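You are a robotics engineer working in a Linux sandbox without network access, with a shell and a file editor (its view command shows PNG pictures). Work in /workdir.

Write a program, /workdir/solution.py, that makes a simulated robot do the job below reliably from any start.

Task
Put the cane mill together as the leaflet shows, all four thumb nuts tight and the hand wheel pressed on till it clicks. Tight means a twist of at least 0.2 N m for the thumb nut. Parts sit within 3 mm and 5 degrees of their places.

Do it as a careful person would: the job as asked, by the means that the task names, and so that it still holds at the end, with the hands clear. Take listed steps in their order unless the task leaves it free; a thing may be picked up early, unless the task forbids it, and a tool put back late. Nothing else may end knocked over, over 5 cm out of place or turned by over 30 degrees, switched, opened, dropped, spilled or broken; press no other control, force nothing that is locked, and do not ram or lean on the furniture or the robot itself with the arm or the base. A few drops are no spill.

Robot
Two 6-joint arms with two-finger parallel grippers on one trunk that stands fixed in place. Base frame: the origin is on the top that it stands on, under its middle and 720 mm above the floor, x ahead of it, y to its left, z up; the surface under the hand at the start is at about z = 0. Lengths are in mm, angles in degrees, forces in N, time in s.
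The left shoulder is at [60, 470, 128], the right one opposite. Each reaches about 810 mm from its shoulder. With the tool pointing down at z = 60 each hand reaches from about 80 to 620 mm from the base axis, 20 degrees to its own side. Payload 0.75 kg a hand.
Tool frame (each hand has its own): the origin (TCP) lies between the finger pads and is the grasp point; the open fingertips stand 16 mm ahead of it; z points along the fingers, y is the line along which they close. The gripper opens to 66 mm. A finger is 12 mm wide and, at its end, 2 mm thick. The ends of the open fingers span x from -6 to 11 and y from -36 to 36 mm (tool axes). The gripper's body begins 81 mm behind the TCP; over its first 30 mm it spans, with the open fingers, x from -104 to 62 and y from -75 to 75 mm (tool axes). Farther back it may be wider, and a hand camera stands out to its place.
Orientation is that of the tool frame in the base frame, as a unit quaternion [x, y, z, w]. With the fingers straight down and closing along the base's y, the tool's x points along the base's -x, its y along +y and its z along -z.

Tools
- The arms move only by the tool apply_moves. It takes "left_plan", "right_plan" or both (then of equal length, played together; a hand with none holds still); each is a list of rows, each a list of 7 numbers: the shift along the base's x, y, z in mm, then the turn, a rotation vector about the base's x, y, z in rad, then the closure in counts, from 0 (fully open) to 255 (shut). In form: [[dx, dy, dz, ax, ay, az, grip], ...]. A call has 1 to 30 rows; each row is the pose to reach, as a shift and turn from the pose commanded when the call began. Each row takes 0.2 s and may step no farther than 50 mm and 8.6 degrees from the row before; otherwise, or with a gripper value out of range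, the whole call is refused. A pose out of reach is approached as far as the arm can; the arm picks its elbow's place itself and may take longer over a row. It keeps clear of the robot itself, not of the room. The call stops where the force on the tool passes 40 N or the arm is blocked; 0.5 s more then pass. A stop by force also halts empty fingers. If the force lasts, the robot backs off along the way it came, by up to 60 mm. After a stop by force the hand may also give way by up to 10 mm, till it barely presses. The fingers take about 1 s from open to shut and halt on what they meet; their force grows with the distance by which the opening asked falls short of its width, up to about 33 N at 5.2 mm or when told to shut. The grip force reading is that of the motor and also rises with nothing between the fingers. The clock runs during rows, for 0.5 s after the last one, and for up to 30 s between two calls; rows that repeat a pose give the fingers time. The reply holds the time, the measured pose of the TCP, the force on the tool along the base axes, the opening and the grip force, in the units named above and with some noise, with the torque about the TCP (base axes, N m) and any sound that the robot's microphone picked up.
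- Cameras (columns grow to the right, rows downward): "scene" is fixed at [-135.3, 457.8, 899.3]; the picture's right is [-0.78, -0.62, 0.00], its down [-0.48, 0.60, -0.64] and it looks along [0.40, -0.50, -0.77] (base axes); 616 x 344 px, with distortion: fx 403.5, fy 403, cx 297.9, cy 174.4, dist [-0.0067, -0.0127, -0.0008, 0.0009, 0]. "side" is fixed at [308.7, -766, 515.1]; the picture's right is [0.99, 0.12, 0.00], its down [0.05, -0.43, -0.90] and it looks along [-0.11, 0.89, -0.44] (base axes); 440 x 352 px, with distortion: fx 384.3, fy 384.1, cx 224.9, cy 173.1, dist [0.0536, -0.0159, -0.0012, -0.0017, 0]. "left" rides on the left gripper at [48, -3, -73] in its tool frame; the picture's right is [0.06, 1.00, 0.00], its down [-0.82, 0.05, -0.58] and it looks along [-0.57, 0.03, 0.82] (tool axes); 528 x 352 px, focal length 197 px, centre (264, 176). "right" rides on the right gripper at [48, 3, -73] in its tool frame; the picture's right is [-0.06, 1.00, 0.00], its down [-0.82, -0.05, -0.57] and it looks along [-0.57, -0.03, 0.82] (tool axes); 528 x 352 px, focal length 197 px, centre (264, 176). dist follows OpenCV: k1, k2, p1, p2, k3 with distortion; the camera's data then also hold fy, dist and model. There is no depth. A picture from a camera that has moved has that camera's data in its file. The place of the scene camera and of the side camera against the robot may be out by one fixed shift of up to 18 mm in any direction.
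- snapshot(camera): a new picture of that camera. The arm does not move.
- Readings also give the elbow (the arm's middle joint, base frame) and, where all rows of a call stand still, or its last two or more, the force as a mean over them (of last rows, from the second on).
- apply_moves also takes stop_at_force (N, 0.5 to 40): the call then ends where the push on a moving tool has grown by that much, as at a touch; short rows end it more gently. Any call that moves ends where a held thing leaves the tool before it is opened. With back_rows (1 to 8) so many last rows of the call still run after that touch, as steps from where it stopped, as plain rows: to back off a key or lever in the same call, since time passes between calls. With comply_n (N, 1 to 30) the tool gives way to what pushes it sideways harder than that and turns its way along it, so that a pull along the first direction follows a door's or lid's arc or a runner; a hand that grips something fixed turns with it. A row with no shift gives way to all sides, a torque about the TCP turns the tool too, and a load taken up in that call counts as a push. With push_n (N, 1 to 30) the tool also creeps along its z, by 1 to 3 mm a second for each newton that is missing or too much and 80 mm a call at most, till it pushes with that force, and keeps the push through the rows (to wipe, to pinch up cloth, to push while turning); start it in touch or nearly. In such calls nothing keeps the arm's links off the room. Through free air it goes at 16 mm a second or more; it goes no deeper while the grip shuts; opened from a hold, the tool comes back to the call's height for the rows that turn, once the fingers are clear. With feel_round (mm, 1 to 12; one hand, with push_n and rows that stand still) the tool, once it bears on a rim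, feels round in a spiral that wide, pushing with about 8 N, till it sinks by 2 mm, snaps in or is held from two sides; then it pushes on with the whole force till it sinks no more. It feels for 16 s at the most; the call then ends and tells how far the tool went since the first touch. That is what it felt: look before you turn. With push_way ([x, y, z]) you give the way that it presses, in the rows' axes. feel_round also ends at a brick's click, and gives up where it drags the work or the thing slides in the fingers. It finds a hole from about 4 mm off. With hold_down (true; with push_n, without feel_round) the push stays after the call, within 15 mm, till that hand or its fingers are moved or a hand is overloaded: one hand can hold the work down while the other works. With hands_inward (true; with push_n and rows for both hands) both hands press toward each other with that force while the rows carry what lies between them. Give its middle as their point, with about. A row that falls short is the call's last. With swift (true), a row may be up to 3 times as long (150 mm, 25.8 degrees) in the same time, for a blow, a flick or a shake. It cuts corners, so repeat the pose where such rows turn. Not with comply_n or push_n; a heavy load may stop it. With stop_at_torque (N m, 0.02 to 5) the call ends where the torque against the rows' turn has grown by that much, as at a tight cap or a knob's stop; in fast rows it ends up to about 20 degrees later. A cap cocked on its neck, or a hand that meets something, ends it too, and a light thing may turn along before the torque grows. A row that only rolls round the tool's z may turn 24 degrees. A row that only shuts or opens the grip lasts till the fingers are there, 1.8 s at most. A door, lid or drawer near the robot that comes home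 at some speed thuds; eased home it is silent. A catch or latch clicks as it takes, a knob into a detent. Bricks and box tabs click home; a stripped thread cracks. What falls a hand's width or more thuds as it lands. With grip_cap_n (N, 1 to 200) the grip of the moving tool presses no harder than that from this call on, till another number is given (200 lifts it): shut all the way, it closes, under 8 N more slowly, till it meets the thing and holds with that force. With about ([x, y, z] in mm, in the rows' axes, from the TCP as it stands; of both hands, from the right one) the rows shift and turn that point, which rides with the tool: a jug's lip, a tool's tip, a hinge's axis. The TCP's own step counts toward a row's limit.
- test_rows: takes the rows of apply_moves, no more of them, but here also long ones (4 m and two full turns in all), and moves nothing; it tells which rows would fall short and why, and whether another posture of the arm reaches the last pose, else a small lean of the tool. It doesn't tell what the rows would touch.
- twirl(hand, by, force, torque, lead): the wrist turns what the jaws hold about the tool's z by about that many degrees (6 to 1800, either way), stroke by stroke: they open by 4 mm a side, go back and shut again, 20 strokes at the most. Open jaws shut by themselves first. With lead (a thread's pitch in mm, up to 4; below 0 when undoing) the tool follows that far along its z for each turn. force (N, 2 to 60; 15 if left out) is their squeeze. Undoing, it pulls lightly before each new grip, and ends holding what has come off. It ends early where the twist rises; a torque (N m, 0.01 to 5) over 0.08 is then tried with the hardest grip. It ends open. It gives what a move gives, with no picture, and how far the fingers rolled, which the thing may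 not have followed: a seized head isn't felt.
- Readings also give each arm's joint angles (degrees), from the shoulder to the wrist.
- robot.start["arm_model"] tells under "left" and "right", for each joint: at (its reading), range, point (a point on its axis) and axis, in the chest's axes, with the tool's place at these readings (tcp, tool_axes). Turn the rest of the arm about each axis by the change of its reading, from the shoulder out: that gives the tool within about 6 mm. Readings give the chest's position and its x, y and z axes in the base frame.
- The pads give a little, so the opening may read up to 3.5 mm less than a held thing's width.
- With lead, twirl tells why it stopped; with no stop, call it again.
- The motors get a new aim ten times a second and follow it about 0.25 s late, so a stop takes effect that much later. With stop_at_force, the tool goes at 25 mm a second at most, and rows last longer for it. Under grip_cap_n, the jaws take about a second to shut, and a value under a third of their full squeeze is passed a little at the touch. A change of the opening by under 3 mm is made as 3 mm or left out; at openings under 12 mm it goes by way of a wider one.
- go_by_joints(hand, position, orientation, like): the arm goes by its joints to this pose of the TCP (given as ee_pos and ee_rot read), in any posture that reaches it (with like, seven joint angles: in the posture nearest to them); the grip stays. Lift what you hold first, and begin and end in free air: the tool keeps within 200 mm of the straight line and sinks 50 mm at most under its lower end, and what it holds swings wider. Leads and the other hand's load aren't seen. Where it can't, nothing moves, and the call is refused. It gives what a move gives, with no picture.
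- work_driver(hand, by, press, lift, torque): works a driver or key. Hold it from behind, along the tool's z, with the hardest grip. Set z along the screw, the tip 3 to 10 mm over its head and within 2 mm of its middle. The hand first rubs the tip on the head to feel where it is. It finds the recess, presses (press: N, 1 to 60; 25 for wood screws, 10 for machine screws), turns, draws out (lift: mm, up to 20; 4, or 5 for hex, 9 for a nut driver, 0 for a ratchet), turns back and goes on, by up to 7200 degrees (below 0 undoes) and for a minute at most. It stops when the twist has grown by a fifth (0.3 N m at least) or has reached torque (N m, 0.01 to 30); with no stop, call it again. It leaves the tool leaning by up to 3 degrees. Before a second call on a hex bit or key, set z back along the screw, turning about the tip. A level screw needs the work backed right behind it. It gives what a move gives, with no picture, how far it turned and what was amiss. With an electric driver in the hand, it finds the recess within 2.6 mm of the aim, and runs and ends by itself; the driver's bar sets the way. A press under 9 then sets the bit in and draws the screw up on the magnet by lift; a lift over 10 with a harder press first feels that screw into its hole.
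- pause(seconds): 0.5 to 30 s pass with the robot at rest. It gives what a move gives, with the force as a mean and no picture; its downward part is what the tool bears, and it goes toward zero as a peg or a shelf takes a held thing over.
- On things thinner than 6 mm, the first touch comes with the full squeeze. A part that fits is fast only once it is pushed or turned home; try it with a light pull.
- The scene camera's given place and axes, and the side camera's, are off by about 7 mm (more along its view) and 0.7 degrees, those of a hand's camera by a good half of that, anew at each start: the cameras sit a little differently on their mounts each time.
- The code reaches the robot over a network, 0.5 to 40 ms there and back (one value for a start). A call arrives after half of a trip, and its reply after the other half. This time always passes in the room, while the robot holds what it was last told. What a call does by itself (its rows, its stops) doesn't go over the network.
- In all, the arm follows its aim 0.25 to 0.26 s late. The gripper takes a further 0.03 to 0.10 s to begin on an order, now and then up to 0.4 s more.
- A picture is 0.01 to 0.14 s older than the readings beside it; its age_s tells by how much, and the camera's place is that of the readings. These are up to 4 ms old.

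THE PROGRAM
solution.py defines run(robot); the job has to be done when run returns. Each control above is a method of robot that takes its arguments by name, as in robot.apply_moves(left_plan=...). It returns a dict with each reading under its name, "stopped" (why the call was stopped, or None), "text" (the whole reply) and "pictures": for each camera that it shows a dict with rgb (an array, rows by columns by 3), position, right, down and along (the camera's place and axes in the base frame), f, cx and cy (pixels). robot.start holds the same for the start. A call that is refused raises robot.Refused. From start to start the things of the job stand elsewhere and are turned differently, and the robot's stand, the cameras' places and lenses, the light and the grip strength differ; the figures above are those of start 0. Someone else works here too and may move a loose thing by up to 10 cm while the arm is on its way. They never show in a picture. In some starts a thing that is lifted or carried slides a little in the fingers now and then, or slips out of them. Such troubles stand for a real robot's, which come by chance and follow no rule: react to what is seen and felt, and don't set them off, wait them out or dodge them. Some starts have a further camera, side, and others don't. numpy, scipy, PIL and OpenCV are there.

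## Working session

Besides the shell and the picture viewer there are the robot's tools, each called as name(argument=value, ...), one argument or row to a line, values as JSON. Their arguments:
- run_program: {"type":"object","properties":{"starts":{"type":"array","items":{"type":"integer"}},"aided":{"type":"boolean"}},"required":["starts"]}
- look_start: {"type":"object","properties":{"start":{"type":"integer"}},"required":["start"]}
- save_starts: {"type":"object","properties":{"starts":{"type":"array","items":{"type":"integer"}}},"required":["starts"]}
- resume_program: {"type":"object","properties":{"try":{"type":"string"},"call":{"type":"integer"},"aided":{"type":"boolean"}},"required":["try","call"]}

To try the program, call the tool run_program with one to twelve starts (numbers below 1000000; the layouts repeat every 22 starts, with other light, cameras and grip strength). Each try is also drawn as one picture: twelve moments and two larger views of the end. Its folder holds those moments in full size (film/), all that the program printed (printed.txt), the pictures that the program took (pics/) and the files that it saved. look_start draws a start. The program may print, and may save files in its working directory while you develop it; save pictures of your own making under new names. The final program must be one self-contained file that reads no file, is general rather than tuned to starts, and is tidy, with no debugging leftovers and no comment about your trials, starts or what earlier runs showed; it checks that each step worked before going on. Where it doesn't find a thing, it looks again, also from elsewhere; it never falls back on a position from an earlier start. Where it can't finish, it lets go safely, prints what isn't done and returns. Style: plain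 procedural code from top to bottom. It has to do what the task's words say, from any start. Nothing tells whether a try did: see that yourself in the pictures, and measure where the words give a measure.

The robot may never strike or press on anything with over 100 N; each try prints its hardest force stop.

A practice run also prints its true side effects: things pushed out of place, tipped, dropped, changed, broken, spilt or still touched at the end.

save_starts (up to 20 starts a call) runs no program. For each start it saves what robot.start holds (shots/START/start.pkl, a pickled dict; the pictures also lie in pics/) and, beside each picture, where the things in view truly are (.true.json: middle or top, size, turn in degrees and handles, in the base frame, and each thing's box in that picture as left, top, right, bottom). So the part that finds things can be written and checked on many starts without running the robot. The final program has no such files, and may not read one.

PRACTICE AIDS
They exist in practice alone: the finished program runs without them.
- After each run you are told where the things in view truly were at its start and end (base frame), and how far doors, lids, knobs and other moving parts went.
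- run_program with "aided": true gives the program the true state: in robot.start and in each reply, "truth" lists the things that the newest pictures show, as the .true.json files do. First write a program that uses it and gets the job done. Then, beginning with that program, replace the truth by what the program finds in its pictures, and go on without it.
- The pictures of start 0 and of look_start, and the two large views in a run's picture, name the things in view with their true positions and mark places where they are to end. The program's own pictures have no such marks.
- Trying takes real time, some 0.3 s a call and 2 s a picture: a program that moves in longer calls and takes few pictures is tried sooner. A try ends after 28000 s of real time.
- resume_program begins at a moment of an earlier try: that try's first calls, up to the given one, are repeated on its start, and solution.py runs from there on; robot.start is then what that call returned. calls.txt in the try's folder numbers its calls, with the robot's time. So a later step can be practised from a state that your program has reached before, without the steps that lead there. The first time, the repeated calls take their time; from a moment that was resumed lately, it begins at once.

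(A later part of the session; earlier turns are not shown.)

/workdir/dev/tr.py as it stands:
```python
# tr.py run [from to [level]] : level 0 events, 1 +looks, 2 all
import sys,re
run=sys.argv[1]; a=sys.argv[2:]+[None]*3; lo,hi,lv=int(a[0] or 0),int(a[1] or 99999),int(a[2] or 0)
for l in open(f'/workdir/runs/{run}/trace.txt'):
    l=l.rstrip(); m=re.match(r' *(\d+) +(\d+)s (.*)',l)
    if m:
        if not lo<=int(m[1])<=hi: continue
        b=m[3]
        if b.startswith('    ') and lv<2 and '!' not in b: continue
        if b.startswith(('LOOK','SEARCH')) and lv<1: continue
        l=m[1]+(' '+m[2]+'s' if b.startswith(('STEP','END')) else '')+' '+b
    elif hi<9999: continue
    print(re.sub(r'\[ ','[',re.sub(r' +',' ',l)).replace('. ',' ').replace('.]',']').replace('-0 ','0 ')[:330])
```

```bash
cd /workdir; python3 dev/rep.py 049 2>&1 | cut -c1-1500
```

```text
049_start79 1151 calls 1607s twist |19 39|38|50|25|33|35|45|40 wheel [ 0.5 -60.6 116.9]
    118 PLAN_SHIFTING 12.7s left cost 4.9 grip 0.0 skew 0,0 z[ -0. -0. -57.3] goal [249.9 119.2 12. ]; 252 PLAN_SHIFTING 79.0s right cost 10.9 grip 2.4 skew 0,0 z[ 23.2 1.7 -52.3] goal [ 312.7 -196.3 12. ]; 1110 wheel: snap; 1151 PRINT The mill is put together.
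049_start80 1166 calls 1610s twist |32|36|29|20 38|43|40|34|39 wheel [ 0.5 -58.8 117.1]
    222 PLAN_SHIFTING 118.7s right cost 13.2 grip 2.4 skew 0,0 z[ -1.3 23.3 -52.3] goal [ 246. -134.1 12. ]; 1075 wheel: snap; 1119 the wheel doesn't sit right; 1166 PRINT The mill is put together.
049_start82 1112 calls 1577s twist |41|25|21 40|29|45|32|44|31 wheel [ -0.3 -61.3 116.8]
    213 PLAN_SHIFTING 58.9s right cost 11.2 grip 0.1 skew 0,0 z[ 0.2 8. -56.7] goal [ 213.4 -133.7 11.9]; 753 the nut isn't seen where it should be; 768 FIND_AGAIN 13.1s nut [118.7 66.8 12. ] [-135.2 37.7 -0.5] ax[-0.2 0. 57.3]; 1029 wheel: snap; 1067 the wheel doesn't sit right; 1112 PRINT The mill is put together.
049_start83 188 calls 425s twist  wheel 
    149 the block doesn't sit right; 154 the block isn't seen where it should be; 159; 164; 169; 174; 179; 184; 188 PRINT Not done: right block, left block, long roller, left saddle, right saddle, cover, thumb nut 1, thumb nut 2, thumb nut 3, thumb nut 4, hand wheel
049_start84 1110 calls 1567s twist |1 31|28|36|23|28|33|35|37 wheel [ -0.4 -58.5 116.7]
    123 PLAN_SHIFTING 17.1s left cost 4.6 grip 0.0 skew 0,0 z[ -0. -0. -57.3] goal [247.8 109.3 12. ]; 301 the saddle slipped out of the fingers; 316 FIND_AGAIN 67.2s saddle [ 201.7 -164.9 12. ] [ -67.4 -134. 0.3] t[0. 0.1] y25.4; 1067 wheel: snap; 1110 PRINT The mill is put together.
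049_start85 1173 calls 1545s twist |37|27|34|35|26|28|18 39|30 wheel [ -0.6 -58.9 117.6]
    120 PLAN_SHIFTING 22.1s left cost 5.5 grip 0.0 skew 0,0 z[ 0. -0. -57.3] goal [229.1 166.9 12. ]; 334 the saddle doesn't sit right; 356; 375; 395; 1134 wheel: snap; 1173 PRINT The mill is put together.
049_start88 1061 calls 1499s twist |24|30|30|44|30|29|37|37 wheel [ 0.4 -61.1 116.6]
    220 PLAN_SHIFTING 72.7s right cost 17.7 grip 6.6 skew -20,0 z[-15.5 17.4 -52.3] goal [162.6 147.4 12. ]; 1022 wheel: snap; 1061 PRINT The mill is put together.
049_start89 1161 calls 1606s twist |23|36|39|33|36|15 45|36|21 30 wheel [ -0.7 -61.6 116.6]
    300 PLAN_SHIFTING 33.6s right cost 13.8 grip 0.1 skew 0,0 z[ -0.2 8. -56.7] goal [ 224.3 -168.7 12. ]; 348 a pose is out of reach; 570; 1120 wheel: snap; 1161 PRINT The mill is put together.
049_start90 1427 calls 1881s twist |25|48|43|40|39|28|25|43 wheel [ -2.6 -60.5 117.6]
    219 PLAN_SHIFTING 78.0s right cost 10.6 grip 0.1 skew 0,0 z[ 0.4 8. -56.7] goal [ 216.6 -132.5 11.9]; 1041 wheel: snap; 1080 the wheel doesn't sit right; 1130; 1179; 1226; 1278; 1325; 1374; 1427 PRINT The mill is put together.
049_start91 1142 calls 1785s twist |19 36|30|34|40|42|23|20 28|38 wheel [ -0.1 -58.8 116.9]
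    225 PLAN_SHIFTING 96.1s right cost 10.7 grip 0.1 skew 0,0 z[ -6. 5.2 -56.7] goal [ 291.7 -148.4 12. ]; 261 the saddle slipped out of the fingers; 276 FIND_AGAIN 69.6s saddle [ 296.9 -153.5 12. ] [ 29.4 -165.8 -0.1] t[0. 0.1] y-44.9; 1021 wheel: thud; 1021 the wheel slipped out of the fingers; 1037 FIND_AGAIN 81.8s wheel [ 58.3 -105.7 8.3] [-204.9 -101.8 -4.3] ax[-8.8 0.4 56.6]; 1037 PLAN_SHIFTING 32.6s right cost 12.1 grip 3.3 skew 0,0 z[-31.6 -18.9 -43.9] goal [ 175.9 -197.7 11.8]; 1102 wheel: snap; 1142 PRINT The mill is put together.
```

```bash
cd /workdir; python3 dev/tr.py 049_start83 105 165 2 | cut -c1-220; cd dev; python3 see.py 049_start83 149,154 2 1.5
```

```text
105 l 1 [-4.8 -2 -7.1] F [2 -1 0] w 37.2 stop_at=16 sh[-0.9 1.6 75.5] ax[0.3 57.3 0.1]
106 LOOK l fr+70 bo+77 wh+70 co+72 sa+69 nu+81 nu+71 sh+68* sh[-0.7 1.5 75.2] ax[0.2 57.3 -0.5]
107 l 1 [1.9 -4 3.4] F [-3 9 -2] w 37.2 sh[-0.2 0.6 74.8] ax[0.3 57.3 -0.1]
108 l 1 [1 2.1 2.7] F [2 -6 0] w 49.2 sh[0.8 -2.3 77.2] ax[0.2 57.3 -0.6]
109 l 1 [1.4 -2.9 18 ] F [1 -1 -4] w 49.2 [256 46.5 111.1]
110 l 1 [-1.6 -1.3 11 ] F [1 -2 -2] w 49.2 [256.3 46.2 122.3]
111 l 2 [-0.2 0.2 26.9] F [1 -1 -4] w 49.2 [256.5 45 148.4]
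112 l 3 [2.8 2.5 35 ] F [-1 2 -4] w 49.2 [256.4 44.5 186 ]
113 l 3 [1.9 -2.7 28.2] F [-5 9 -4] w 49.2 [258.1 42.1 223.1]
114 l 1 [-6.2 3.5 4.9] F [5 -8 4] w 49.2 [258.4 42.8 222.3]
115 LOOK l fr+72 bo+82 sa+59 sa+70 nu+78 nu+79 nu+81 pa+77 sh+66
115 LET_GO 5.0s short roller True [0 1 75] ax[0.3 57.3 0.6] frame [253.2 46.1 12.3]
115 351s STEP fit right block
116 l 1 [2.5 -1 -2.7] F [-2 4 -3] w 36.2 [257.9 44.1 221.9]
117 l 23 [26.3 245.1 -127.7] F [0 0 2] w 36.2 [277.3 287.2 102.8]
118 LOOK l fr+80 bo+74 lo+71 bl+82 bl+74
119 l 3 [1.1 -2.3 -31 ] F [0 0 3] w 36.2 [279.3 284.8 72.7]
120 l 1 [2.5 -5.4 2.1] F [-4 4 -1] w 36.2 [280.3 283.9 71.2]
121 l 1 [4.5 -3.5 7.9] F [0 0 -4] w 36.2 [283.4 281.8 73.1]
122 LOOK l bo+77 lo+71 bl+76 bl+71
123 l 2 [-2.6 4.7 -21.2] F [0 -2 3] w 36.2 [283.8 281 61.1]
124 l 1 [0 0.4 -8.5] F [0 -1 3] w 36.2 [283.7 280.8 52.2]
125 l 1 [1.1 -2.8 2.7] F [0 0 0] w 15.0 [283.9 281.1 51.7]
126 l 5 [0.6 -2.5 55.1] F [0 0 -5] w 15.0 bl[34.5 235.2 48.1] t[0 0.1] y-0.1
127 LOOK l fr+74 bo+73 bl+65* bl+75 bl[33.3 235 47.2] t[1 0.1] y-0.2
127 PICK_UP 11.3s None block left cost 0.9 grip 0.0 skew 0,0 z[-0.1 0.1 -57.3] goal [253.5 6 91.3] slip [-1.3 0.2 -0.6 0 -1.1 0.1]
128 l 21 [-38.2 -279.5 124.3] F [-2 6 -1] w 15.0 bl[3.9 -46.6 177.2] t[0.1 0 ] y-0.3
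129 LOOK l fr+74 bo+77 co+80 sa+80 pa+74 sh+58 bl+69* bl[5.2 -46.6 177.9] t[-0.8 0 ] y0.0
130 l 1 [-0.6 10.2 -6.3] F [4 -13 3] w 15.0 bl[0.4 -40.4 160.4] t[0.1 -0.6] y-0.0
131 l 1 [-0.5 1 9.5] F [-1 -1 -2] w 15.0 bl[-0.7 -37.6 166.9] t[0.4 -0.8] y0.1
132 l 1 [-3.5 -3.3 3.2] F [1 -1 -4] w 15.0 bl[0.8 -40.5 169.7] t[0.1 0.1] y0.2
133 LOOK l fr+73 bo+72 co+79 sa+70 sa+79 pa+76 sh+58 bl+72* bl[0.9 -40.7 169.4] t[0 -0] y0.0
134 l 1 [-2.1 3 -8.6] F [6 -14 4] w 15.0 push_n=5 bl[-0.9 -38.2 161.7] t[0.3 -0.5] y-0.1
135 l 1 [1 -1.3 -3 ] F [5 -12 4] w 15.0 push_n=5 bl[-0.5 -39.9 157.5] t[0 -0] y0.4
136 l 1 [4.7 1.6 -1.3] F [5 -12 4] w 15.0 push_n=5 bl[-0.3 -40.3 153.1] t[-0.1 0 ] y-0.0
137 LOOK l fr+74 bo+71 wh+71 co+79 sa+68 sa+80 pa+74 sh+63 bl+74* bl[-0.1 -40.3 153.3] t[0.2 0 ] y-0.0
138 l 3 [-3.6 -0.4 -30.2] F [5 -13 3] w 15.0 stop_at=16 bl[-0.8 -39.5 125.5] t[-0.2 0.6] y0.0
139 l 3 [4.3 3.1 -42.9] F [2 -9 5] w 15.0 stop_at=16 bl[-0.9 -39.9 97.8] t[-0.3 0.8] y0.0
140 l 2 [-0.2 2.8 -18.9] F [3 -12 6] w 15.0 stop_at=16 bl[-1.3 -39.5 84.1] t[0.1 0.6] y-0.1
141 l 1 [-0.7 -1.6 -4.2] F [1 -4 3] w 15.0 stop_at=16 bl[-1.5 -39 76.8] t[0.4 -0.2] y-0.1
142 LOOK l fr+71 wh+65 co+75 sa+81 pa+64 lo-35 sh+48 bl+61* bl[-1 -39.2 76.2] t[0.4 -0.2] y-0.1
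143 l 1 [-0.6 1.3 2.9] F [3 -7 4] w 27.5 bl[-0.9 -32.4 72.8] t[0.4 -1.9] y-0.0
144 l 1 [0 -1.1 16.8] F [0 -2 -6] w 27.8 [249.4 11.9 129.5]
145 l 2 [-2 -0.5 13.7] F [2 -9 -4] w 27.8 [249.3 11.9 138.7]
146 l 3 [1.5 1.4 31 ] F [1 -6 -6] w 27.8 [249.4 12.2 165.8]
147 l 4 [2.4 -1.2 24.3] F [-4 11 -4] w 27.0 [250.1 12.9 206.6]
148 l 2 [-2.4 -4.7 18 ] F [-4 11 -5] w 27.0 [253 9.9 224.9]
149 LOOK l fr+64 bo+72 co+79 sa+82 nu-28 pa+75 sh+57 bl+50
149 LET_GO 10.2s block True [13.4 -20.6 75.7] t[-0.2 -2.4] y1.2 frame [253.3 45.7 11.7]
149 TROUBLE the block doesn't sit right
150 go_by l 1 [0 0 0] F [1 -2 3] w 27.0 [252.9 9.5 219.3]
151 l 1 [0 0 -0] F [1 -5 2] w 39.0 [253.1 8.7 215.5]
152 l 1 [0 0 0] F [3 -5 3] w 36.0 [253 8.9 215 ]
153 l 3 [11.1 18.9 20.3] F [4 -10 2] w 36.0 [262.6 25.3 226.4]
154 LOOK l fr+62 bo+76 co+78 sa+81 nu+79 nu+78 pa+75 sh+63 bl-28
154 TROUBLE the block isn't seen where it should be
155 go_by l 1 [0 0 0] F [0 1 2] w 36.0 [263 24.7 222.1]
156 l 1 [0 0 0] F [-2 4 -1] w 48.0 [262.3 24.4 218.7]
157 l 1 [0 0 -0] F [-5 12 -6] w 36.0 [261.7 25.4 217.9]
158 l 2 [-0.3 -3.8 22.2] F [1 -1 -1] w 36.0 [264.7 20.9 226.5]
159 LOOK l fr+61 bo+76 co+79 sa+81 nu+79 nu+75 pa+78 sh+57 bl-28
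159 TROUBLE the block isn't seen where it should be
160 go_by l 1 [0 0 0] F [0 3 0] w 36.0 [265.1 20.6 220.8]
161 l 1 [0 0 0] F [2 -4 4] w 48.0 [265.5 20.1 217.9]
162 l 1 [0 0 -0] F [0 1 0] w 36.0 [265.4 20.4 216.8]
163 l 2 [-5.9 4.6 16.5] F [4 -4 0] w 36.0 [261.8 24.2 222.7]
164 LOOK l fr+62 bo+76 co+78 sa+80 nu+79 nu+78 pa+75 sh+65 bl-30
164 TROUBLE the block isn't seen where it should be
165 go_by l 1 [0 0 0] F [1 -1 2] w 36.0 [262.4 23.6 218.7]
```

```bash
cd /workdir; cat dev/see.py dev/tr.py; grep -n LOOK runs/049_start83/trace.txt | tail -22 | cut -c1-200
```

```text
# see.py run call,call,... [cols] [scale] [crop] : overlay of what was believed after these looks
from lib import *
def looks(run):
    out={}
    with open(f'/workdir/runs/{run}/looks.pkl','rb') as f:
        while True:
            try: r=pickle.load(f); out[r[0]]=r
            except Exception: return out
def pic(run,n,h):
    fs=sorted(glob.glob(f'/workdir/runs/{run}/pics/*_{h}.png'),key=lambda f:abs(int(os.path.basename(f).split('_')[0])-n-1))
    return cv2.imread(fs[0])[:,:,::-1].copy()
def view_of(run,rec):
    n,h,at,f,c,things,tool,opening=rec[:8]; rgb=cv2.imdecode(rec[8],1)
    lab=cv2.cvtColor(cv2.GaussianBlur(rgb.astype("f4"),(0,0),0.6)/255,cv2.COLOR_RGB2Lab); w=lab*np.float32([1,1.3,1.3])
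    v=SimpleNamespace(at=at,focal=f,centre=c,size=np.array(rgb.shape[1::-1]),rgb=rgb,lab=lab,colours=colour_maps(lab),dx=cv2.Scharr(w,-1,1,0,scale=1/32),dy=cv2.Scharr(w,-1,0,1,scale=1/32))
    v.edge_maps=edge_maps(v); v.fingers=silhouette(v,[p for _,p in finger_solids(opening,-1)+finger_solids(opening,1)],tool)
    return v
if __name__=='__main__':
    run=sys.argv[1]; L=looks(run); ims=[]; a=sys.argv[3:]+[None]*4; sc=float(a[1] or 1.5)
    for n in sys.argv[2].split(','):
        plain=n.endswith('p'); n=int(n.rstrip('p')); n=min(L,key=lambda k:abs(k-n)); v=view_of(run,L[n])
        im=draw(v,[] if plain else [(SHAPES[k],T) for k,T,_ in L[n][5]],sc)
        if a[2]: x0,y0,x1,y1=[int(float(t)*sc) for t in a[2].split(',')]; im=im[y0:y1,x0:x1].copy()
        cv2.putText(im,str(n),(4,16),0,0.6,(0,255,255),2); ims.append(im)
    if os.path.exists('/tmp/m.png'): os.remove('/tmp/m.png')
    mont(ims,int(a[0] or 2))
# tr.py run [from to [level]] : level 0 events, 1 +looks, 2 all
import sys,re
run=sys.argv[1]; a=sys.argv[2:]+[None]*3; lo,hi,lv=int(a[0] or 0),int(a[1] or 99999),int(a[2] or 0)
for l in open(f'/workdir/runs/{run}/trace.txt'):
    l=l.rstrip(); m=re.match(r' *(\d+) +(\d+)s (.*)',l)
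    if m:
        if not lo<=int(m[1])<=hi: continue
        b=m[3]
        if b.startswith('    ') and lv<2 and '!' not in b: continue
        if b.startswith(('LOOK','SEARCH')) and lv<1: continue
        l=m[1]+(' '+m[2]+'s' if b.startswith(('STEP','END')) else '')+' '+b
    elif hi<9999: continue
    print(re.sub(r'\[ ','[',re.sub(r' +',' ',l)).replace('. ',' ').replace('.]',']').replace('-0 ','0 ')[:330])
104:  86  319s LOOK l fr+74 bo+80 nu+83 nu+78 nu+76 pa+77 lo+59 sh+63 
109:  91  323s LOOK l bo+78 nu+78 nu+83 nu+75 lo+66 sh+73* sh[-156.4  225.7   69. ] ax[ 0.3 57.3  1.1]
112:  93  328s LOOK l fr+69 bo+79 nu+78 nu+80 nu+81 pa+72 sh+72* sh[  2.8  -5.5 196.5] ax[-0.4 57.3  0.8]
115:  96  330s LOOK l fr+70 bo+78 nu+78 nu+83 pa+70 sh+71* sh[ -0.2  -0.2 190.1] ax[-0.1 57.3  0.1]
120: 101  337s LOOK l fr+74 bo+73 co+71 sa+66 nu+83 nu+65 sh+68* sh[-2.4  3.  98.7] ax[ 0.2 57.3  0.8]
125: 106  344s LOOK l fr+70 bo+77 wh+70 co+72 sa+69 nu+81 nu+71 sh+68* sh[-0.7  1.5 75.2] ax[ 0.2 57.3 -0.5]
134: 115  351s LOOK l fr+72 bo+82 sa+59 sa+70 nu+78 nu+79 nu+81 pa+77 sh+66 
139: 118  356s LOOK l fr+80 bo+74 lo+71 bl+82 bl+74 
143: 122  358s LOOK l bo+77 lo+71 bl+76 bl+71 
148: 127  362s LOOK l fr+74 bo+73 bl+65* bl+75 bl[ 33.3 235.   47.2] t[1.  0.1] y-0.2
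151: 129  368s LOOK l fr+74 bo+77 co+80 sa+80 pa+74 sh+58 bl+69* bl[  5.2 -46.6 177.9] t[-0.8 -0. ] y0.0
155: 133  371s LOOK l fr+73 bo+72 co+79 sa+70 sa+79 pa+76 sh+58 bl+72* bl[  0.9 -40.7 169.4] t[-0. -0.] y0.0
159: 137  373s LOOK l fr+74 bo+71 wh+71 co+79 sa+68 sa+80 pa+74 sh+63 bl+74* bl[ -0.1 -40.3 153.3] t[ 0.2 -0. ] y-0.0
164: 142  383s LOOK l fr+71 wh+65 co+75 sa+81 pa+64 lo-35 sh+48 bl+61* bl[ -1.  -39.2  76.2] t[ 0.4 -0.2] y-0.1
171: 149  393s LOOK l fr+64 bo+72 co+79 sa+82 nu-28 pa+75 sh+57 bl+50 
178: 154  397s LOOK l fr+62 bo+76 co+78 sa+81 nu+79 nu+78 pa+75 sh+63 bl-28 
184: 159  401s LOOK l fr+61 bo+76 co+79 sa+81 nu+79 nu+75 pa+78 sh+57 bl-28 
190: 164  404s LOOK l fr+62 bo+76 co+78 sa+80 nu+79 nu+78 pa+75 sh+65 bl-30 
196: 169  407s LOOK l fr+62 bo+76 co+79 sa+81 nu+79 nu+79 pa+77 sh+60 bl-30 
202: 174  410s LOOK l fr+61 bo+76 co+79 sa+82 nu+79 nu+76 pa+78 sh+59 bl-30 
208: 179  416s LOOK l fr+62 bo+76 co+79 sa+81 nu+80 nu+75 pa+77 sh+63 bl-29 
214: 184  421s LOOK l fr+60 bo+76 co+79 sa+80 nu+79 nu+79 pa+78 sh+60 bl-28 
```

```bash
cd /workdir/dev; python3 see.py 049_start83 142,149,149p,154 2 1.3
```

```text
(no output)
```

View /tmp/m.png

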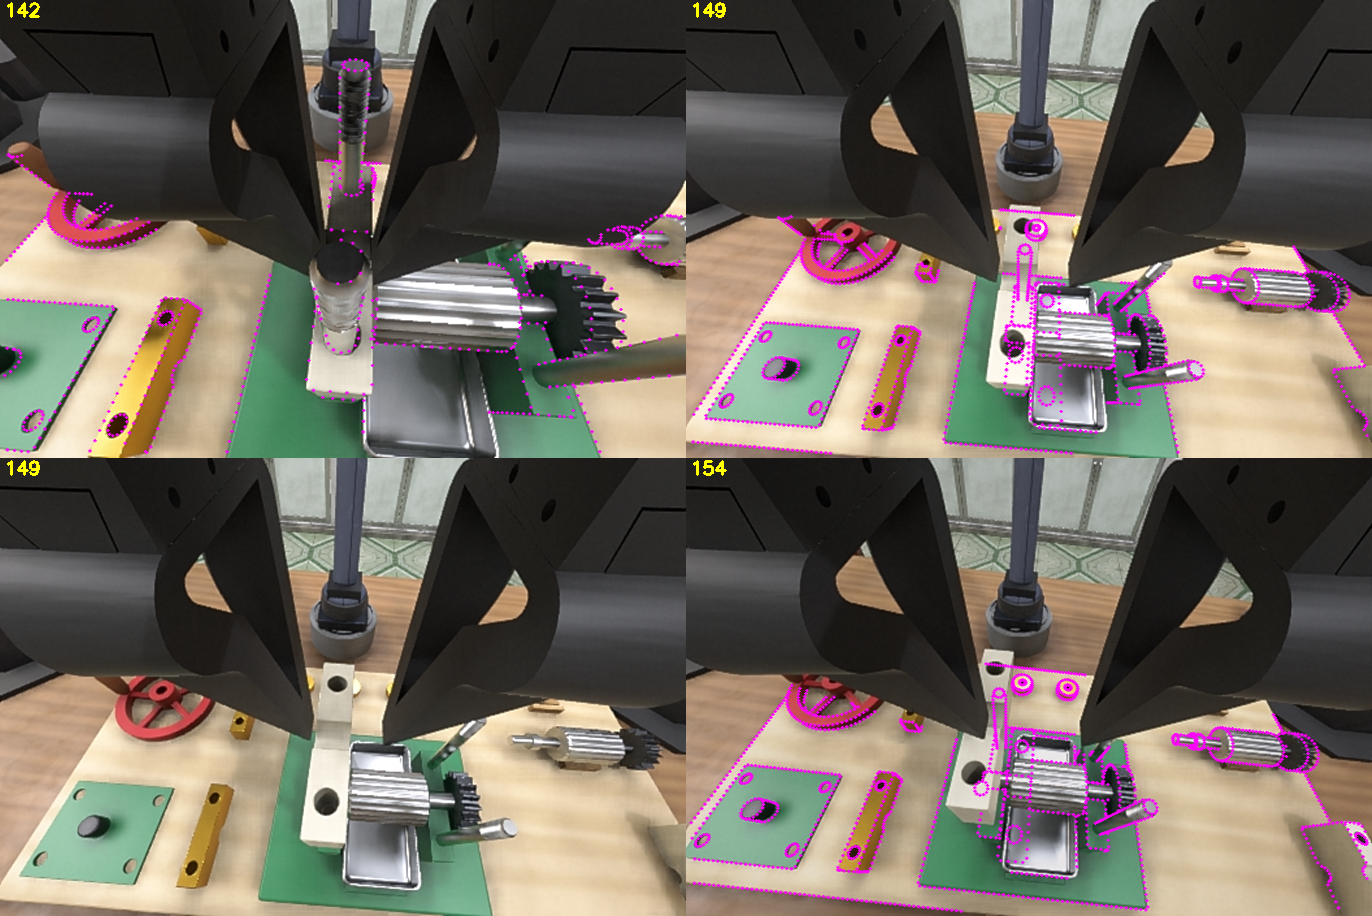

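```bash
cd /workdir; python3 dev/tr.py 049_start85 322 415 2 | cut -c1-170 | grep -v "LOOK.*xx" | head -120
```

```text
322 r 1 [-4.7 -4.2 3.5] F [6 10 0] w 15.5 push_n=5 sa[-0.2 -40.5 161.9] t[0.3 0.3] y-0.1
323 r 1 [0.4 0 -2.9] F [6 11 1] w 15.5 push_n=5 sa[-0.8 -41.1 157.6] t[-0.2 -0.2] y0.4
324 r 1 [7.3 3.1 -7.6] F [-5 -10 -6] w 15.5 push_n=5 sa[0.4 -40.2 156.8] t[-0.1 -0.1] y0.3
325 LOOK r fr+67 bo+67 wh+68 co+75 sa+75 sa+78* pa+72 lo+50 sh+47 bl-60 sa[-0.4 -39.9 157.1] t[0 -0.3] y0.2
326 r 3 [-1.1 -4.1 -30.4] F [-4 -9 -5] w 15.5 stop_at=16 sa[-0.3 -41.4 141.1] t[0.1 -0.3] y-0.2 ! row 3 (right hand): TOUCH
327 r 1 [-2.2 1.6 -18.9] F [0 0 0] w 15.5 stop_at=16 sa[-0.3 -40.7 126.6] t[0.5 1.1] y-0.0
328 LOOK r fr+67 bo+60 wh+65 co+74 sa+73 sa+77* pa+66 bl-61 sa[0.1 -40.1 126.3] t[0.9 1.3] y0.0
329 r 1 [2.2 0.3 2.4] F [-4 -5 -1] w 27.4 sa[-0.5 -41.4 124.7] t[1.1 1.7] y0.0
330 r 1 [0.2 1.2 14.2] F [-2 -3 -3] w 27.4 [272.4 -53.8 172.7]
331 r 1 [0.8 0.6 2.9] F [-4 -8 -4] w 27.4 [272.5 -54.1 181.3]
332 r 3 [-2 1.1 23.3] F [-5 -10 -4] w 27.4 [273.2 -52.8 204.8]
333 r 1 [-2 -3.2 8 ] F [6 10 3] w 27.4 [273.4 -52.8 204.6]
334 LOOK r fr+67 bo+73 co+74 sa+77 sa+79 pa+65 lo+47 bl+56
334 LET_GO 4.3s saddle True [-0.3 -40.3 121.4] t[1.4 1.8] y-0.2 frame [254.9 -14.2 11.6]
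334 TROUBLE the saddle doesn't sit right
335 go_by r 1 [0 0 0] F [0 1 3] w 27.4 [273.8 -52.6 200.7]
336 r 1 [0 0 0] F [-2 -1 0] w 39.6 [273.8 -52.6 199.9]
337 r 1 [0.7 2.1 2.7] F [-5 -10 -4] w 39.6 [273.9 -52.3 199.1]
338 r 2 [-1.4 -1.3 26.4] F [-1 -1 -4] w 39.6 [274.1 -51.9 217.1]
339 r 3 [3.7 0.8 17.3] F [-6 -10 -6] w 39.6 [274.8 -51.4 242.3]
340 r 1 [-1 0.4 0.9] F [-3 -6 -2] w 35.5 [275.4 -50.4 241.8]
341 r 3 [-3.5 -6.7 -20 ] F [6 11 3] w 35.5 [271.9 -54.4 214.6]
342 LOOK r fr+67 bo+77 co+72 sa+76 sa+80 pa+64 lo+47 bl+59
343 r 1 [-1 -0.6 -9.1] F [5 11 3] w 35.5 [271.3 -54.9 207.3]
344 r 3 [0.3 -0.2 -25.8] F [6 9 2] w 35.5 [270 -55.9 182.1]
345 LOOK r fr+69 bo+74 wh+71 co+74 sa+79 sa+79 pa+66 lo+55 bl+68
346 r 2 [-3.5 3.3 -26 ] F [1 -1 2] w 35.5 [269.2 -56.6 166.8]
347 r 1 [2 2.3 0.7] F [-5 -8 -3] w 35.5 [270.2 -56.6 163.9]
348 r 1 [1.8 2.7 5.8] F [-3 -6 -3] w 35.5 [271.8 -53.7 166.8]
349 r 1 [-0.5 -5 -3.5] F [6 10 2] w 35.5 [272.1 -53.7 159.7]
350 r 1 [0.8 1.4 -2.8] F [2 4 2] w 15.5 [271.8 -54.5 159.8]
351 r 1 [0 0 0] F [2 2 0] w 27.4 sa[-0.1 -40.7 121.8] t[1.2 3.1] y-0.1
352 r 1 [0.1 1.2 13.3] F [0 0 -3] w 27.4 [272 -54.9 165.7]
353 r 2 [-0.9 0.4 13.9] F [0 -2 -3] w 27.4 [271.6 -53.5 180.7]
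354 r 3 [0.4 1.8 14.4] F [-4 -10 -4] w 27.4 [272.5 -53.7 203.8]
355 r 1 [-0.8 -0.3 7.2] F [-5 -10 -5] w 27.4 [272.3 -53.9 210.9]
356 LOOK r fr+67 bo+74 co+74 sa+77 sa+77 pa+66 lo+48 bl+60
356 LET_GO 4.3s saddle True [-0.1 -39.7 122.1] t[1.1 0.9] y0.0 frame [254.9 -14.3 11.7]
356 TROUBLE the saddle doesn't sit right
357 go_by r 1 [0 0 0] F [-1 1 2] w 27.4 [272.9 -53.1 206.1]
358 r 1 [0 0 0] F [-1 -1 1] w 39.6 [272.9 -53.1 205.2]
359 r 1 [0 0 0] F [0 0 1] w 35.5 [272.5 -52.7 204.5]
360 r 2 [-0.4 -4 18.2] F [5 10 2] w 35.5 [271.8 -54.5 211.6]
361 LOOK r fr+67 bo+78 co+73 sa+75 sa+78 pa+64 lo+48 bl-60
362 r 1 [-5.1 1 -7 ] F [6 11 3] w 35.5 [271 -55.3 205.7]
363 r 3 [-0.2 -0.1 -25.1] F [6 9 3] w 35.5 [269.8 -56.6 181.4]
364 LOOK r fr+67 bo+78 wh+71 co+73 sa+77 sa+76 pa+67 lo+54 bl+68
365 r 2 [0.7 0.8 -27.7] F [1 -1 2] w 35.5 [270 -57.6 165 ]
366 r 1 [1.2 3.6 2.6] F [-5 -8 -2] w 35.5 [270.8 -56.4 163.3]
367 r 1 [0 1.5 14.1] F [2 1 -3] w 35.5 [271 -53.3 165.9]
368 r 1 [2.6 -6.2 -11.5] F [4 10 3] w 35.5 [271 -54.5 159.9]
369 r 1 [-1.2 1.2 -1.2] F [5 7 2] w 15.5 [270.9 -55.2 159.2]
370 r 1 [0 0 -0] F [4 4 0] w 27.4 sa[0.2 -40.6 121.9] t[1.2 2.2] y-0.1
371 r 1 [0 0.9 15.2] F [1 1 -3] w 27.4 [270.9 -56.8 166.7]
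372 r 1 [1.2 0.7 3.1] F [-2 -5 -3] w 27.4 [271.5 -56 177.9]
373 r 3 [-0.1 1 23.3] F [-5 -9 -4] w 27.4 [271.1 -56 205.5]
374 r 1 [1.5 0.6 7.1] F [-6 -9 -4] w 27.4 [270.5 -54.3 213.1]
375 LOOK r fr+68 bo+77 co+72 sa+76 sa+79 pa+63 lo+47 bl+62
375 LET_GO 5.7s saddle True [-0.2 -39.7 122 ] t[1.8 0.7] y-0.0 frame [255 -14.2 11.7]
375 TROUBLE the saddle doesn't sit right
376 go_by r 1 [0 0 0] F [0 1 2] w 27.4 [271 -53.5 208.3]
377 r 1 [0 0 0] F [-1 -2 2] w 39.6 [271.5 -53.7 207.8]
378 r 1 [0 0 0] F [0 -2 0] w 35.5 [271.3 -54.4 206.4]
379 r 2 [2.2 -1.6 20.8] F [0 1 -3] w 35.5 [271.8 -53.9 214.2]
380 LOOK r fr+67 bo+78 co+73 sa+79 sa+81 pa+66 lo+46 bl+59
381 r 1 [-1.5 -2.4 -10.6] F [6 11 3] w 35.5 [270.6 -55.4 206.8]
382 r 3 [0.4 -0.2 -26.8] F [4 8 1] w 35.5 [271 -56.7 181.4]
383 LOOK r fr+69 bo+77 wh+70 co+72 sa+78 sa+80 pa+71 lo+46 bl+69
384 r 2 [-2.4 3.9 -21.3] F [0 -3 1] w 35.5 [271 -56.2 170.2]
385 r 1 [0.4 2 -3 ] F [-4 -7 0] w 35.5 [270.1 -55.9 164.6]
386 r 1 [1.3 1.9 8.8] F [-1 -1 -1] w 35.5 [272 -52.5 169.7]
387 r 1 [2 -5.2 0.2] F [6 10 2] w 35.5 [271.1 -54.2 165.4]
388 r 1 [0.4 0.1 -11.7] F [2 7 2] w 35.5 [272.4 -54.9 159 ]
389 r 1 [-0.2 1.4 0.8] F [1 1 0] w 15.5 [272.7 -54.8 158.6]
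390 r 1 [0 0 -0] F [1 1 0] w 27.4 sa[-0.5 -40.5 121.8] t[1.9 2.8] y-0.1
391 r 1 [0.2 1.4 14.2] F [0 -2 -3] w 27.4 [273.1 -55 167.1]
392 r 1 [-2.1 1.2 9.9] F [-1 -1 -3] w 27.4 [272.2 -54.2 177.9]
393 r 3 [4.4 -0.5 16.6] F [-4 -9 -3] w 27.4 [272.8 -53.2 202.2]
394 r 1 [-0.7 -0.6 7.2] F [-4 -9 -4] w 27.4 [273.6 -53.5 209 ]
395 LOOK r fr+66 bo+73 co+73 sa+80 sa+77 pa+64 lo+46 bl-59
395 LET_GO 4.0s saddle True [-0.2 -40 121.6] t[1.6 1.9] y-0.2 frame [255 -14.2 11.7]
395 TROUBLE the saddle doesn't sit right
396 go_by r 1 [0 0 0] F [0 1 4] w 27.4 [273.6 -53.3 204.2]
397 r 1 [0 0 -0] F [1 -2 2] w 39.6 [274.1 -53.4 203.2]
398 r 1 [0 0 0] F [3 4 3] w 35.5 [274.2 -52.9 200.4]
399 r 2 [-5.1 -0.7 27.5] F [0 0 -3] w 35.5 [271 -53.5 215.5]
400 LOOK r fr+67 bo+77 co+73 sa+80 sa+79 pa+65 lo+47 bl+60
401 r 1 [2.1 -4 -12.3] F [6 10 3] w 35.5 [271.1 -55 207.3]
402 r 3 [0.7 0.3 -25.9] F [5 10 2] w 35.5 [270.9 -56.1 181.7]
403 LOOK r fr+69 bo+76 wh+73 co+72 sa+80 sa+80 pa+64 lo+52 bl+68
404 r 2 [-2.4 2.4 -28.9] F [0 1 2] w 35.5 [271.3 -57 166.6]
405 r 1 [0.4 3.3 1.2] F [-6 -8 -3] w 35.5 [269.7 -55.7 163.1]
406 r 1 [5.2 0 4.1] F [-5 -8 -3] w 35.5 [271.4 -53.6 167 ]
407 r 1 [-1.5 -3.3 -1 ] F [5 10 1] w 35.5 [272.4 -54.1 159.8]
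408 r 1 [0 1.8 -2.8] F [-1 -1 1] w 15.5 [272.3 -54.5 158.6]
409 r 1 [0 0 -0] F [-1 -3 -2] w 27.4 sa[-0.9 -42.1 121.9] t[2.2 3.7] y-0.1
410 r 1 [-0.1 0.8 13.2] F [0 -1 -3] w 27.4 [271.8 -54.4 167.1]
411 r 1 [-1.7 0.5 13.2] F [0 -1 -4] w 27.4 [272.1 -54.5 180.4]
412 r 2 [1.1 1.4 14.1] F [-5 -9 -4] w 27.4 [273.5 -53 204.1]
413 r 1 [2.5 -3.5 20.4] F [-2 -2 -3] w 27.4 [273 -52.9 214.2]
414 LOOK r fr+70 bo+77 co+73 sa+78 sa+81 pa+69 lo+50 bl+59
414 LET_GO 5.3s saddle True [-0.1 -40.3 117.6] t[0.2 0.3] y-0.8 frame [254.9 -14.2 11.7]
414 695s STEP fit cover
415 r 1 [-0.9 2.7 -4.1] F [-1 -2 -2] w 36.6 [274.1 -51.6 213.6]
```

```bash
cd /workdir; python3 dev/tr.py 049_start90 1038 1135 2 | cut -c1-170; python3 dev/tr.py 049_start90 1135 1430 0 | cut -c1-170
```

```text
1038 l 1 [-1 -1.7 0 ] F [-2 13 -1] w 0.0 wh[-0.1 -62.8 117.6] ax[-3.8 -57 -4.6]
1038 r 1 [-0.6 1.9 0.2] F [-2 -13 0] w 25.7 wh[-0.1 -62.8 117.6] ax[-3.8 -57 -4.6]
1039 l 1 [-0.9 -2.6 -0.3] F [-4 22 1] w 0.0 wh[0.1 -62.5 117.6] ax[-3.8 -57 -4.6]
1039 r 1 [-0.2 2.7 0.1] F [-6 -23 2] w 25.4 wh[0.1 -62.5 117.6] ax[-3.8 -57 -4.6]
1040 l 1 [-1.4 -0.6 0.3] F [-2 23 0] w 0.0 wh[0.4 -62.4 117.5] ax[-3.9 -57 -4.7]
1040 r 1 [-1.4 0.3 0.7] F [-2 -23 2] w 25.4 wh[0.4 -62.4 117.5] ax[-3.9 -57 -4.7]
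1041 l 1 [-1 -0.9 0.1] F [-1 24 -1] w 0.0 wh[0.7 -62.1 117.4] ax[-3.9 -57 -4.7] ! heard: snap
1041 r 1 [-0.3 1 0.5] F [-5 -29 1] w 25.4 wh[0.7 -62.1 117.4] ax[-3.9 -57 -4.7] ! heard: snap
1042 l 1 [-0.5 3.5 -0.2] F [2 14 -2] w 0.0 wh[0.7 -62 117.5] ax[-3.9 -57 -4.7]
1042 r 1 [-1.4 -5 0.3] F [2 -13 -2] w 25.4 wh[0.7 -62 117.5] ax[-3.9 -57 -4.7]
1043 l 1 [0.6 3 -0.7] F [3 7 -2] w 0.0 wh[0.6 -62.1 117.5] ax[-3.9 -57 -4.7]
1043 r 1 [0.5 -2.7 -0.5] F [4 -6 -3] w 25.4 wh[0.6 -62.1 117.5] ax[-3.9 -57 -4.7]
1044 l 1 [0.8 2.2 -0.7] F [2 4 -1] w 0.0 wh[-0.1 -62.1 117.7] ax[-3.8 -57 -4.7]
1044 r 1 [1.1 -1.9 -0.9] F [4 0 -2] w 25.4 wh[-0.1 -62.1 117.7] ax[-3.8 -57 -4.7]
1045 l 1 [-0.4 12.3 -4.3] F [3 -4 -5] w 0.0 wh[-0.2 -62.1 117.7] ax[-3.8 -57 -4.7]
1046 l 2 [6 14.5 1.6] F [3 -4 -5] w 0.0 wh[-0.2 -62.2 117.7] ax[-3.8 -57 -4.7]
1047 l 3 [1.3 26.9 0.5] F [3 -4 -5] w 0.0 wh[-0.2 -62.2 117.7] ax[-3.8 -57 -4.7]
1048 l 1 [3.1 -3.5 -3.7] F [-4 2 3] w 0.0 wh[-0.2 -62.2 117.7] ax[-3.8 -57 -4.7]
1049 r 1 [1.3 -1.4 -1.2] F [4 2 -1] w 25.4 wh[-0.4 -62.4 117.8] ax[-3.7 -57 -4.8]
1050 r 1 [1.1 -2.4 -0.4] F [4 10 -2] w 25.7 wh[-0.6 -62.6 118.2] ax[-3.7 -57 -4.9]
1051 r 1 [1.2 0.1 -0.7] F [2 7 -1] w 25.7 wh[-0.7 -62.7 118.4] ax[-3.4 -57 -5.1]
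1052 r 1 [0.4 -0.9 -0.2] F [2 8 -1] w 25.7 wh[-0.7 -62.7 118.4] ax[-3.4 -57 -5.2]
1053 r 1 [0.5 -0.4 -0.4] F [3 10 -1] w 25.7 wh[-0.7 -62.6 118.4] ax[-3.4 -56.9 -5.3]
1054 r 1 [0.9 3.7 -0.4] F [-1 -2 2] w 25.7 wh[-0.4 -62.7 117.9] ax[-3.3 -57 -5.3]
1055 r 1 [-0.3 0.8 0.6] F [0 -2 0] w 25.7 wh[-0.4 -62.7 117.9] ax[-3.1 -57 -5.2]
1056 r 1 [-0.1 0.8 0.1] F [-1 -5 1] w 25.7 wh[-0.2 -62.9 117.8] ax[-3.1 -57 -5.2]
1057 r 1 [-0.3 0.8 0.2] F [0 -4 1] w 25.7 wh[-0.2 -62.8 117.8] ax[-3.1 -57 -5.2]
1058 r 1 [0.2 0.7 0.2] F [-1 -7 2] w 25.7 wh[0.1 -62.4 117.7] ax[-3.1 -57 -5.2]
1059 r 1 [-0.2 0.8 0.5] F [-1 -7 0] w 25.7 wh[-0.1 -62 117.7] ax[-3.1 -57 -5.2]
1060 r 1 [-0.2 0.8 0 ] F [-1 -7 -1] w 25.7 wh[0 -61.6 117.7] ax[-3.1 -57 -5.2]
1061 r 1 [-0.3 0.8 -0.4] F [0 -7 0] w 25.7 wh[0 -61.1 117.8] ax[-3.3 -57 -5.3]
1062 r 1 [0 0.8 0.1] F [0 -7 0] w 25.7 wh[0.1 -59.7 117.9] ax[-3.2 -57 -5.3]
1063 r 1 [0 -2 -0.1] F [0 -2 -2] w 25.7 wh[0 -59.6 117.9] ax[-3.1 -57 -5.2]
1064 r 1 [0 -0.6 -0.7] F [0 -2 0] w 25.7 wh[-0.1 -59.5 117.9] ax[-3.1 -57 -5.2]
1065 r 1 [0.1 -0.4 0 ] F [2 -2 0] w 25.7 wh[-0.1 -59.5 117.9] ax[-3.1 -57 -5.2]
1066 r 1 [0 -2.4 -1.9] F [1 2 1] w 37.8 wh[-5.9 -58.6 120.2] ax[-2.1 -57 -5.8]
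1067 r 1 [-1.3 -10.2 2.5] F [2 6 -6] w 37.8 [247.1 -65.4 130.4]
1068 r 2 [3 -13.3 -0.3] F [3 4 -4] w 37.4 [251.1 -79.3 132.2]
1069 r 3 [-1.4 -26.9 0.2] F [2 5 -4] w 37.4 [249.4 -106 134.4]
1070 r 1 [-0.2 -4.9 -9.3] F [0 2 3] w 37.4 [249.3 -110.3 131.6]
1071 LOOK r fr+54 wh+54
1071 LET_GO 6.6s wheel True [-0.1 -56.5 116.5] ax[-0.8 -57.3 0.8] frame [259.8 26.7 12 ]
1072 r 30 [-50.5 -266.3 107.1] F [0 1 -4] w 37.4 [200.2 -382.9 232 ]
1073 l 30 [-111.5 -47.9 124.8] F [-4 5 -1] w 0.0 [159.1 109 246.8]
1074 l 25 [95.4 -102.6 -3.2] F [-5 10 -5] w 0.0 [257.4 6.3 240.7]
1075 l 1 [2.5 -0.6 -1.9] F [-4 7 -2] w 65.5 [258.2 4.5 239 ]
1076 LOOK l fr+79 bo+83 wh+59 co+67 nu+76 nu+79
1077 l 30 [-4.1 0.1 16.2] F [5 -9 3] w 65.5 [257.4 1.6 246.1]
1078 l 6 [-0.2 -0.1 2.1] F [1 0 -3] w 65.5 [258.1 1.5 247.3]
1079 l 1 [2 0 -9] F [3 -6 4] w 65.5 [257.7 1.2 246.4]
1080 LOOK l fr+75 bo+83 wh+49 co+55 nu+73 nu+81 nu+85 nu+84
1080 TROUBLE the wheel doesn't sit right
1081 go_by l 1 [0 0 0] F [-2 3 -2] w 65.5 [258.6 2.3 240.7]
1082 l 1 [0 0 -0] F [-3 7 -3] w 65.5 [258.7 1.9 238.8]
1083 l 19 [-51.9 379.9 -13.5] F [2 -3 2] w 65.5 [206.3 380.8 233.1]
1084 r 1 [1.5 1.5 0.6] F [-3 -2 -3] w 47.6 [201.9 -383.5 234.4]
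1085 r 30 [44.2 268.7 -97.8] F [2 0 3] w 47.6 [247.1 -109.4 140.7]
1086 r 1 [8.6 -2 -11.4] F [2 0 1] w 47.6 [256.3 -110.8 130.4]
1087 LOOK r fr+56 wh+54 bl-33
1088 r 3 [3.5 31.9 0.7] F [-2 -4 3] w 47.6 [256.8 -81.4 126.1]
1089 r 1 [1.3 -0.8 12.1] F [-1 -1 -4] w 47.6 [254.3 -79.7 130.8]
1090 LOOK r fr+65 wh+52
1091 r 2 [-1.8 15.3 -9.5] F [-2 -4 2] w 47.6 [257.5 -68.5 126.7]
1092 r 1 [-0.5 1 10.9] F [0 -2 -5] w 47.6 [257.7 -67.4 130.2]
1093 r 1 [0.1 8.4 -10.3] F [-3 -6 3] w 47.6 [258 -58.9 128.3]
1094 r 1 [0.1 -6.2 4.7] F [3 4 -6] w 47.6 [256.3 -59.6 128.8]
1095 r 1 [4.3 3.6 8.2] F [-1 -2 -5] w 47.6 [257 -59.4 132.5]
1096 r 1 [-3.1 -0.7 -5.8] F [-2 1 0] w 26.9 [257.9 -59.2 131.8]
1097 r 1 [-0.5 -1.4 0.1] F [2 4 -1] w 26.9 wh[-0.2 -56.5 116.5] ax[-0.8 -57.3 0.3]
1098 r 1 [0.3 -1.6 -0.2] F [2 6 0] w 26.9 wh[-0.2 -57.1 116.6] ax[-0.7 -57.3 0.3]
1099 r 1 [0.5 -1.3 0 ] F [2 5 1] w 26.9 wh[-0.1 -58.2 116.7] ax[-0.6 -57.3 0.3]
1100 r 1 [0.3 -1.6 0.3] F [2 7 -1] w 26.9 wh[-0.1 -59.4 116.7] ax[-0.5 -57.3 0.2]
1101 r 1 [0.5 -0.8 -0.3] F [3 6 1] w 26.9 wh[-0.2 -59.7 116.7] ax[-0.4 -57.3 0.1]
1102 r 1 [0.8 2.5 0.2] F [-1 1 -1] w 26.9 wh[-0.1 -62.8 116.8] ax[-0.4 -57.3 0.1]
1103 r 1 [-0.3 0.8 -0.2] F [-2 0 -1] w 26.9 wh[-0.1 -62.8 116.8] ax[-0.4 -57.3 0.1]
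1104 r 1 [-0.4 0.8 -0.3] F [-1 -1 0] w 26.9 wh[-0.1 -62.7 116.8] ax[-0.4 -57.3 0.1]
1105 r 1 [-0.2 0.8 0 ] F [0 -2 0] w 26.9 wh[-0.1 -62.7 116.8] ax[-0.4 -57.3 0.1]
1106 r 1 [0 0.7 -0.1] F [-2 -6 -1] w 26.9 wh[0 -62.6 116.7] ax[-0.5 -57.3 0.2]
1107 r 1 [-0.5 0.8 -0.2] F [-2 -5 0] w 26.9 wh[0 -62.1 116.8] ax[-0.6 -57.3 0.2]
1108 r 1 [-0.4 0.8 -0.1] F [-2 -5 0] w 26.9 wh[-0.1 -61.9 116.8] ax[-0.6 -57.3 0.2]
1109 r 1 [-0.5 0.8 0 ] F [-1 -5 0] w 26.9 wh[-0.3 -61.1 116.8] ax[-0.7 -57.3 0.1]
1110 r 1 [-0.2 0.8 0 ] F [-1 -5 0] w 26.9 wh[-0.4 -60.8 116.8] ax[-0.7 -57.3 0.1]
1111 r 1 [-0.3 0.8 -0.1] F [-2 -6 2] w 26.9 wh[-0.3 -60.6 116.8] ax[-0.9 -57.3 0.2]
1112 r 1 [-0.6 0.8 0.5] F [-2 -6 0] w 26.9 wh[-0.4 -60.1 116.8] ax[-0.9 -57.3 0.2]
1113 r 1 [-0.8 -1.9 0.1] F [-1 -3 0] w 26.9 wh[-0.4 -59.9 117.1] ax[-0.9 -57.3 0.2]
1114 r 1 [-0.3 -0.9 0.1] F [2 -1 0] w 26.9 wh[-0.4 -59.9 117.1] ax[-0.9 -57.3 0.2]
1115 r 1 [0.5 -0.3 0 ] F [0 -1 -1] w 26.9 wh[-0.4 -59.9 117.1] ax[-0.9 -57.3 0.2]
1116 r 1 [0 0 0] F [-1 -2 -2] w 38.6 wh[-2.9 -59.2 116 ] ax[-0.6 -57.3 0.4]
1117 r 1 [-0.9 -10.1 1.8] F [3 4 -4] w 39.0 [254.5 -65.7 133.7]
1118 r 1 [-0.8 -11.6 0.4] F [3 5 -4] w 39.0 [254 -76.8 133.1]
1119 r 3 [-2 -27.2 -0.5] F [3 3 -4] w 39.0 [251.5 -104.5 134.9]
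1120 r 1 [1.9 -5.1 -2 ] F [3 3 -2] w 39.0 [253.6 -109.8 133.7]
1121 LOOK r fr+60 wh+56 bl-37
1121 LET_GO 5.3s wheel True [-0.3 -56.5 116.8] ax[-0.4 -57.3 0.8] frame [260 25.9 12.1]
1122 r 30 [-56.3 -255.5 95.3] F [0 0 -3] w 39.0 [199 -372.1 228.4]
1123 r 1 [3.4 -8.7 4.3] F [0 1 -4] w 39.0 [202.2 -380.2 233 ]
1124 l 19 [48.7 -383.1 28.6] F [-3 10 -4] w 65.5 [256.3 1.3 250.8]
1125 l 1 [-0.4 -0.5 0.1] F [-5 10 -4] w 65.5 [256.5 0.4 251.5]
1126 LOOK l fr+81 bo+83 wh+59 co+70 nu+68 nu+80
1127 l 30 [-3.6 3.3 5.1] F [5 -9 3] w 65.5 [254.6 -1.7 249.1]
1128 l 6 [0 0.4 0.3] F [5 -10 4] w 65.5 [253.6 -1.1 249.3]
1129 l 1 [-1.9 0.6 -0.8] F [5 -11 5] w 65.5 [252.4 -0.7 249.1]
1130 LOOK l fr+75 bo+83 wh-47 co+57 nu+74 nu+79 nu+84 nu+81
1130 TROUBLE the wheel doesn't sit right
1131 go_by l 1 [0 0 0] F [-2 2 -1] w 65.5 [253.5 -0.4 243 ]
1132 l 1 [0 0 0] F [-1 2 1] w 65.5 [253.5 -0.5 242.6]
1133 l 19 [-47.2 381.7 -16.7] F [2 -3 3] w 65.5 [205.4 380 233.3]
1134 r 1 [1.9 1.1 0.5] F [-3 -2 -2] w 48.0 [203.9 -380.9 235.5]
1135 r 30 [42 266 -98.7] F [2 0 3] w 48.0 [247.1 -109.4 143.1]
1170 LET_GO 3.6s wheel True [-0.5 -56.2 116.6] ax[-0.2 -57.3 1 ] frame [260.1 25.8 12.1]
1179 TROUBLE the wheel doesn't sit right
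1217 LET_GO 5.8s wheel True [-0.1 -57.2 116.6] ax[0 -57.3 0.8] frame [260.1 25.6 12.1]
1226 TROUBLE the wheel doesn't sit right
1269 LET_GO 3.8s wheel True [-2.1 -59.3 117.2] ax[-0.6 -57.3 0.7] frame [260.8 29.3 12.2]
1278 TROUBLE the wheel doesn't sit right
1316 LET_GO 3.7s wheel True [-0.4 -55.3 116.7] ax[0 -57.3 1 ] frame [260.2 25.8 12.1]
1325 TROUBLE the wheel doesn't sit right
1365 LET_GO 3.8s wheel True [-0.6 -59.2 116.5] ax[-0.3 -57.3 0.7] frame [260.2 25.8 12.1]
1374 TROUBLE the wheel doesn't sit right
1417 LET_GO 3.0s wheel True [-2.6 -60.5 117.6] ax[-0.6 -57.3 0.8] frame [262 29.8 12.1]
1426 DONE [-2.5 -60.4 117.6] ax[-0.6 -57.3 0.8]
1427 PRINT The mill is put together.
1427 1881s END
```

```bash
cd /workdir; ls runs/049_start90 | grep -v cp | head -20; cat dev/rep.py; grep -l "truly" -r runs/049_start90 --include=*.txt --include=*.json | head
```

```text
calls.txt
film
film.png
looks.pkl
pics
printed.txt
solution.py
trace.txt
# rep.py RUNPREFIX... : troubles in short
import sys,re,glob
for pre in sys.argv[1:]:
  for d in sorted(glob.glob(f'/workdir/runs/{pre}*')):
    out=[]; step=''; tw=[]; fr=None; first=True; last=''; wheel=''
    for l in open(d+'/trace.txt'):
        m=re.match(r' *(\d+) +(\d+)s (.*)',l)
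        if not m: continue
        n,b=m[1],re.sub(r' +',' ',m[3]).strip()
        if b.startswith('STEP'): step=' '.join(b.split()[1:]).replace('thumb ','').replace('fit ','').replace('fit_wheel hand ','')
        elif b.startswith('PLAN_STROKES'): first=True; tw.append('|')
        elif b.startswith('TWIST'):
            v=float(b.split()[-1])
            if first: fr=v; first=False
            else: tw.append(f'{100*(v-fr):.0f}')
        elif b.startswith(('TROUBLE','ERROR','PRINT','FIND_AGAIN','PLAN_SHIFT')):
            t=b.replace('TROUBLE ','').replace(' (the readings are from after the stop)','').replace('the force on the tool passed its limit','LIMIT').replace('stopped in ','')[:150]
            out.append(n if t==last else f'{n} {t}'); last=t
        elif 'heard' in b: out.append(f"{n} {step}:{b.split('heard:')[1][:30]}") if not out or not out[-1].startswith(n+' ') else 0
        elif b.startswith('LET_GO') and ' wheel ' in b: wheel=re.search(r'\[.*?\]',b)[0]
    print(d.split('/')[-1],f'{n} calls {m[2]}s twist',' '.join(tw).replace('| ','|').replace(' |','|'),'wheel',wheel)
    print('   ','; '.join(out))
```

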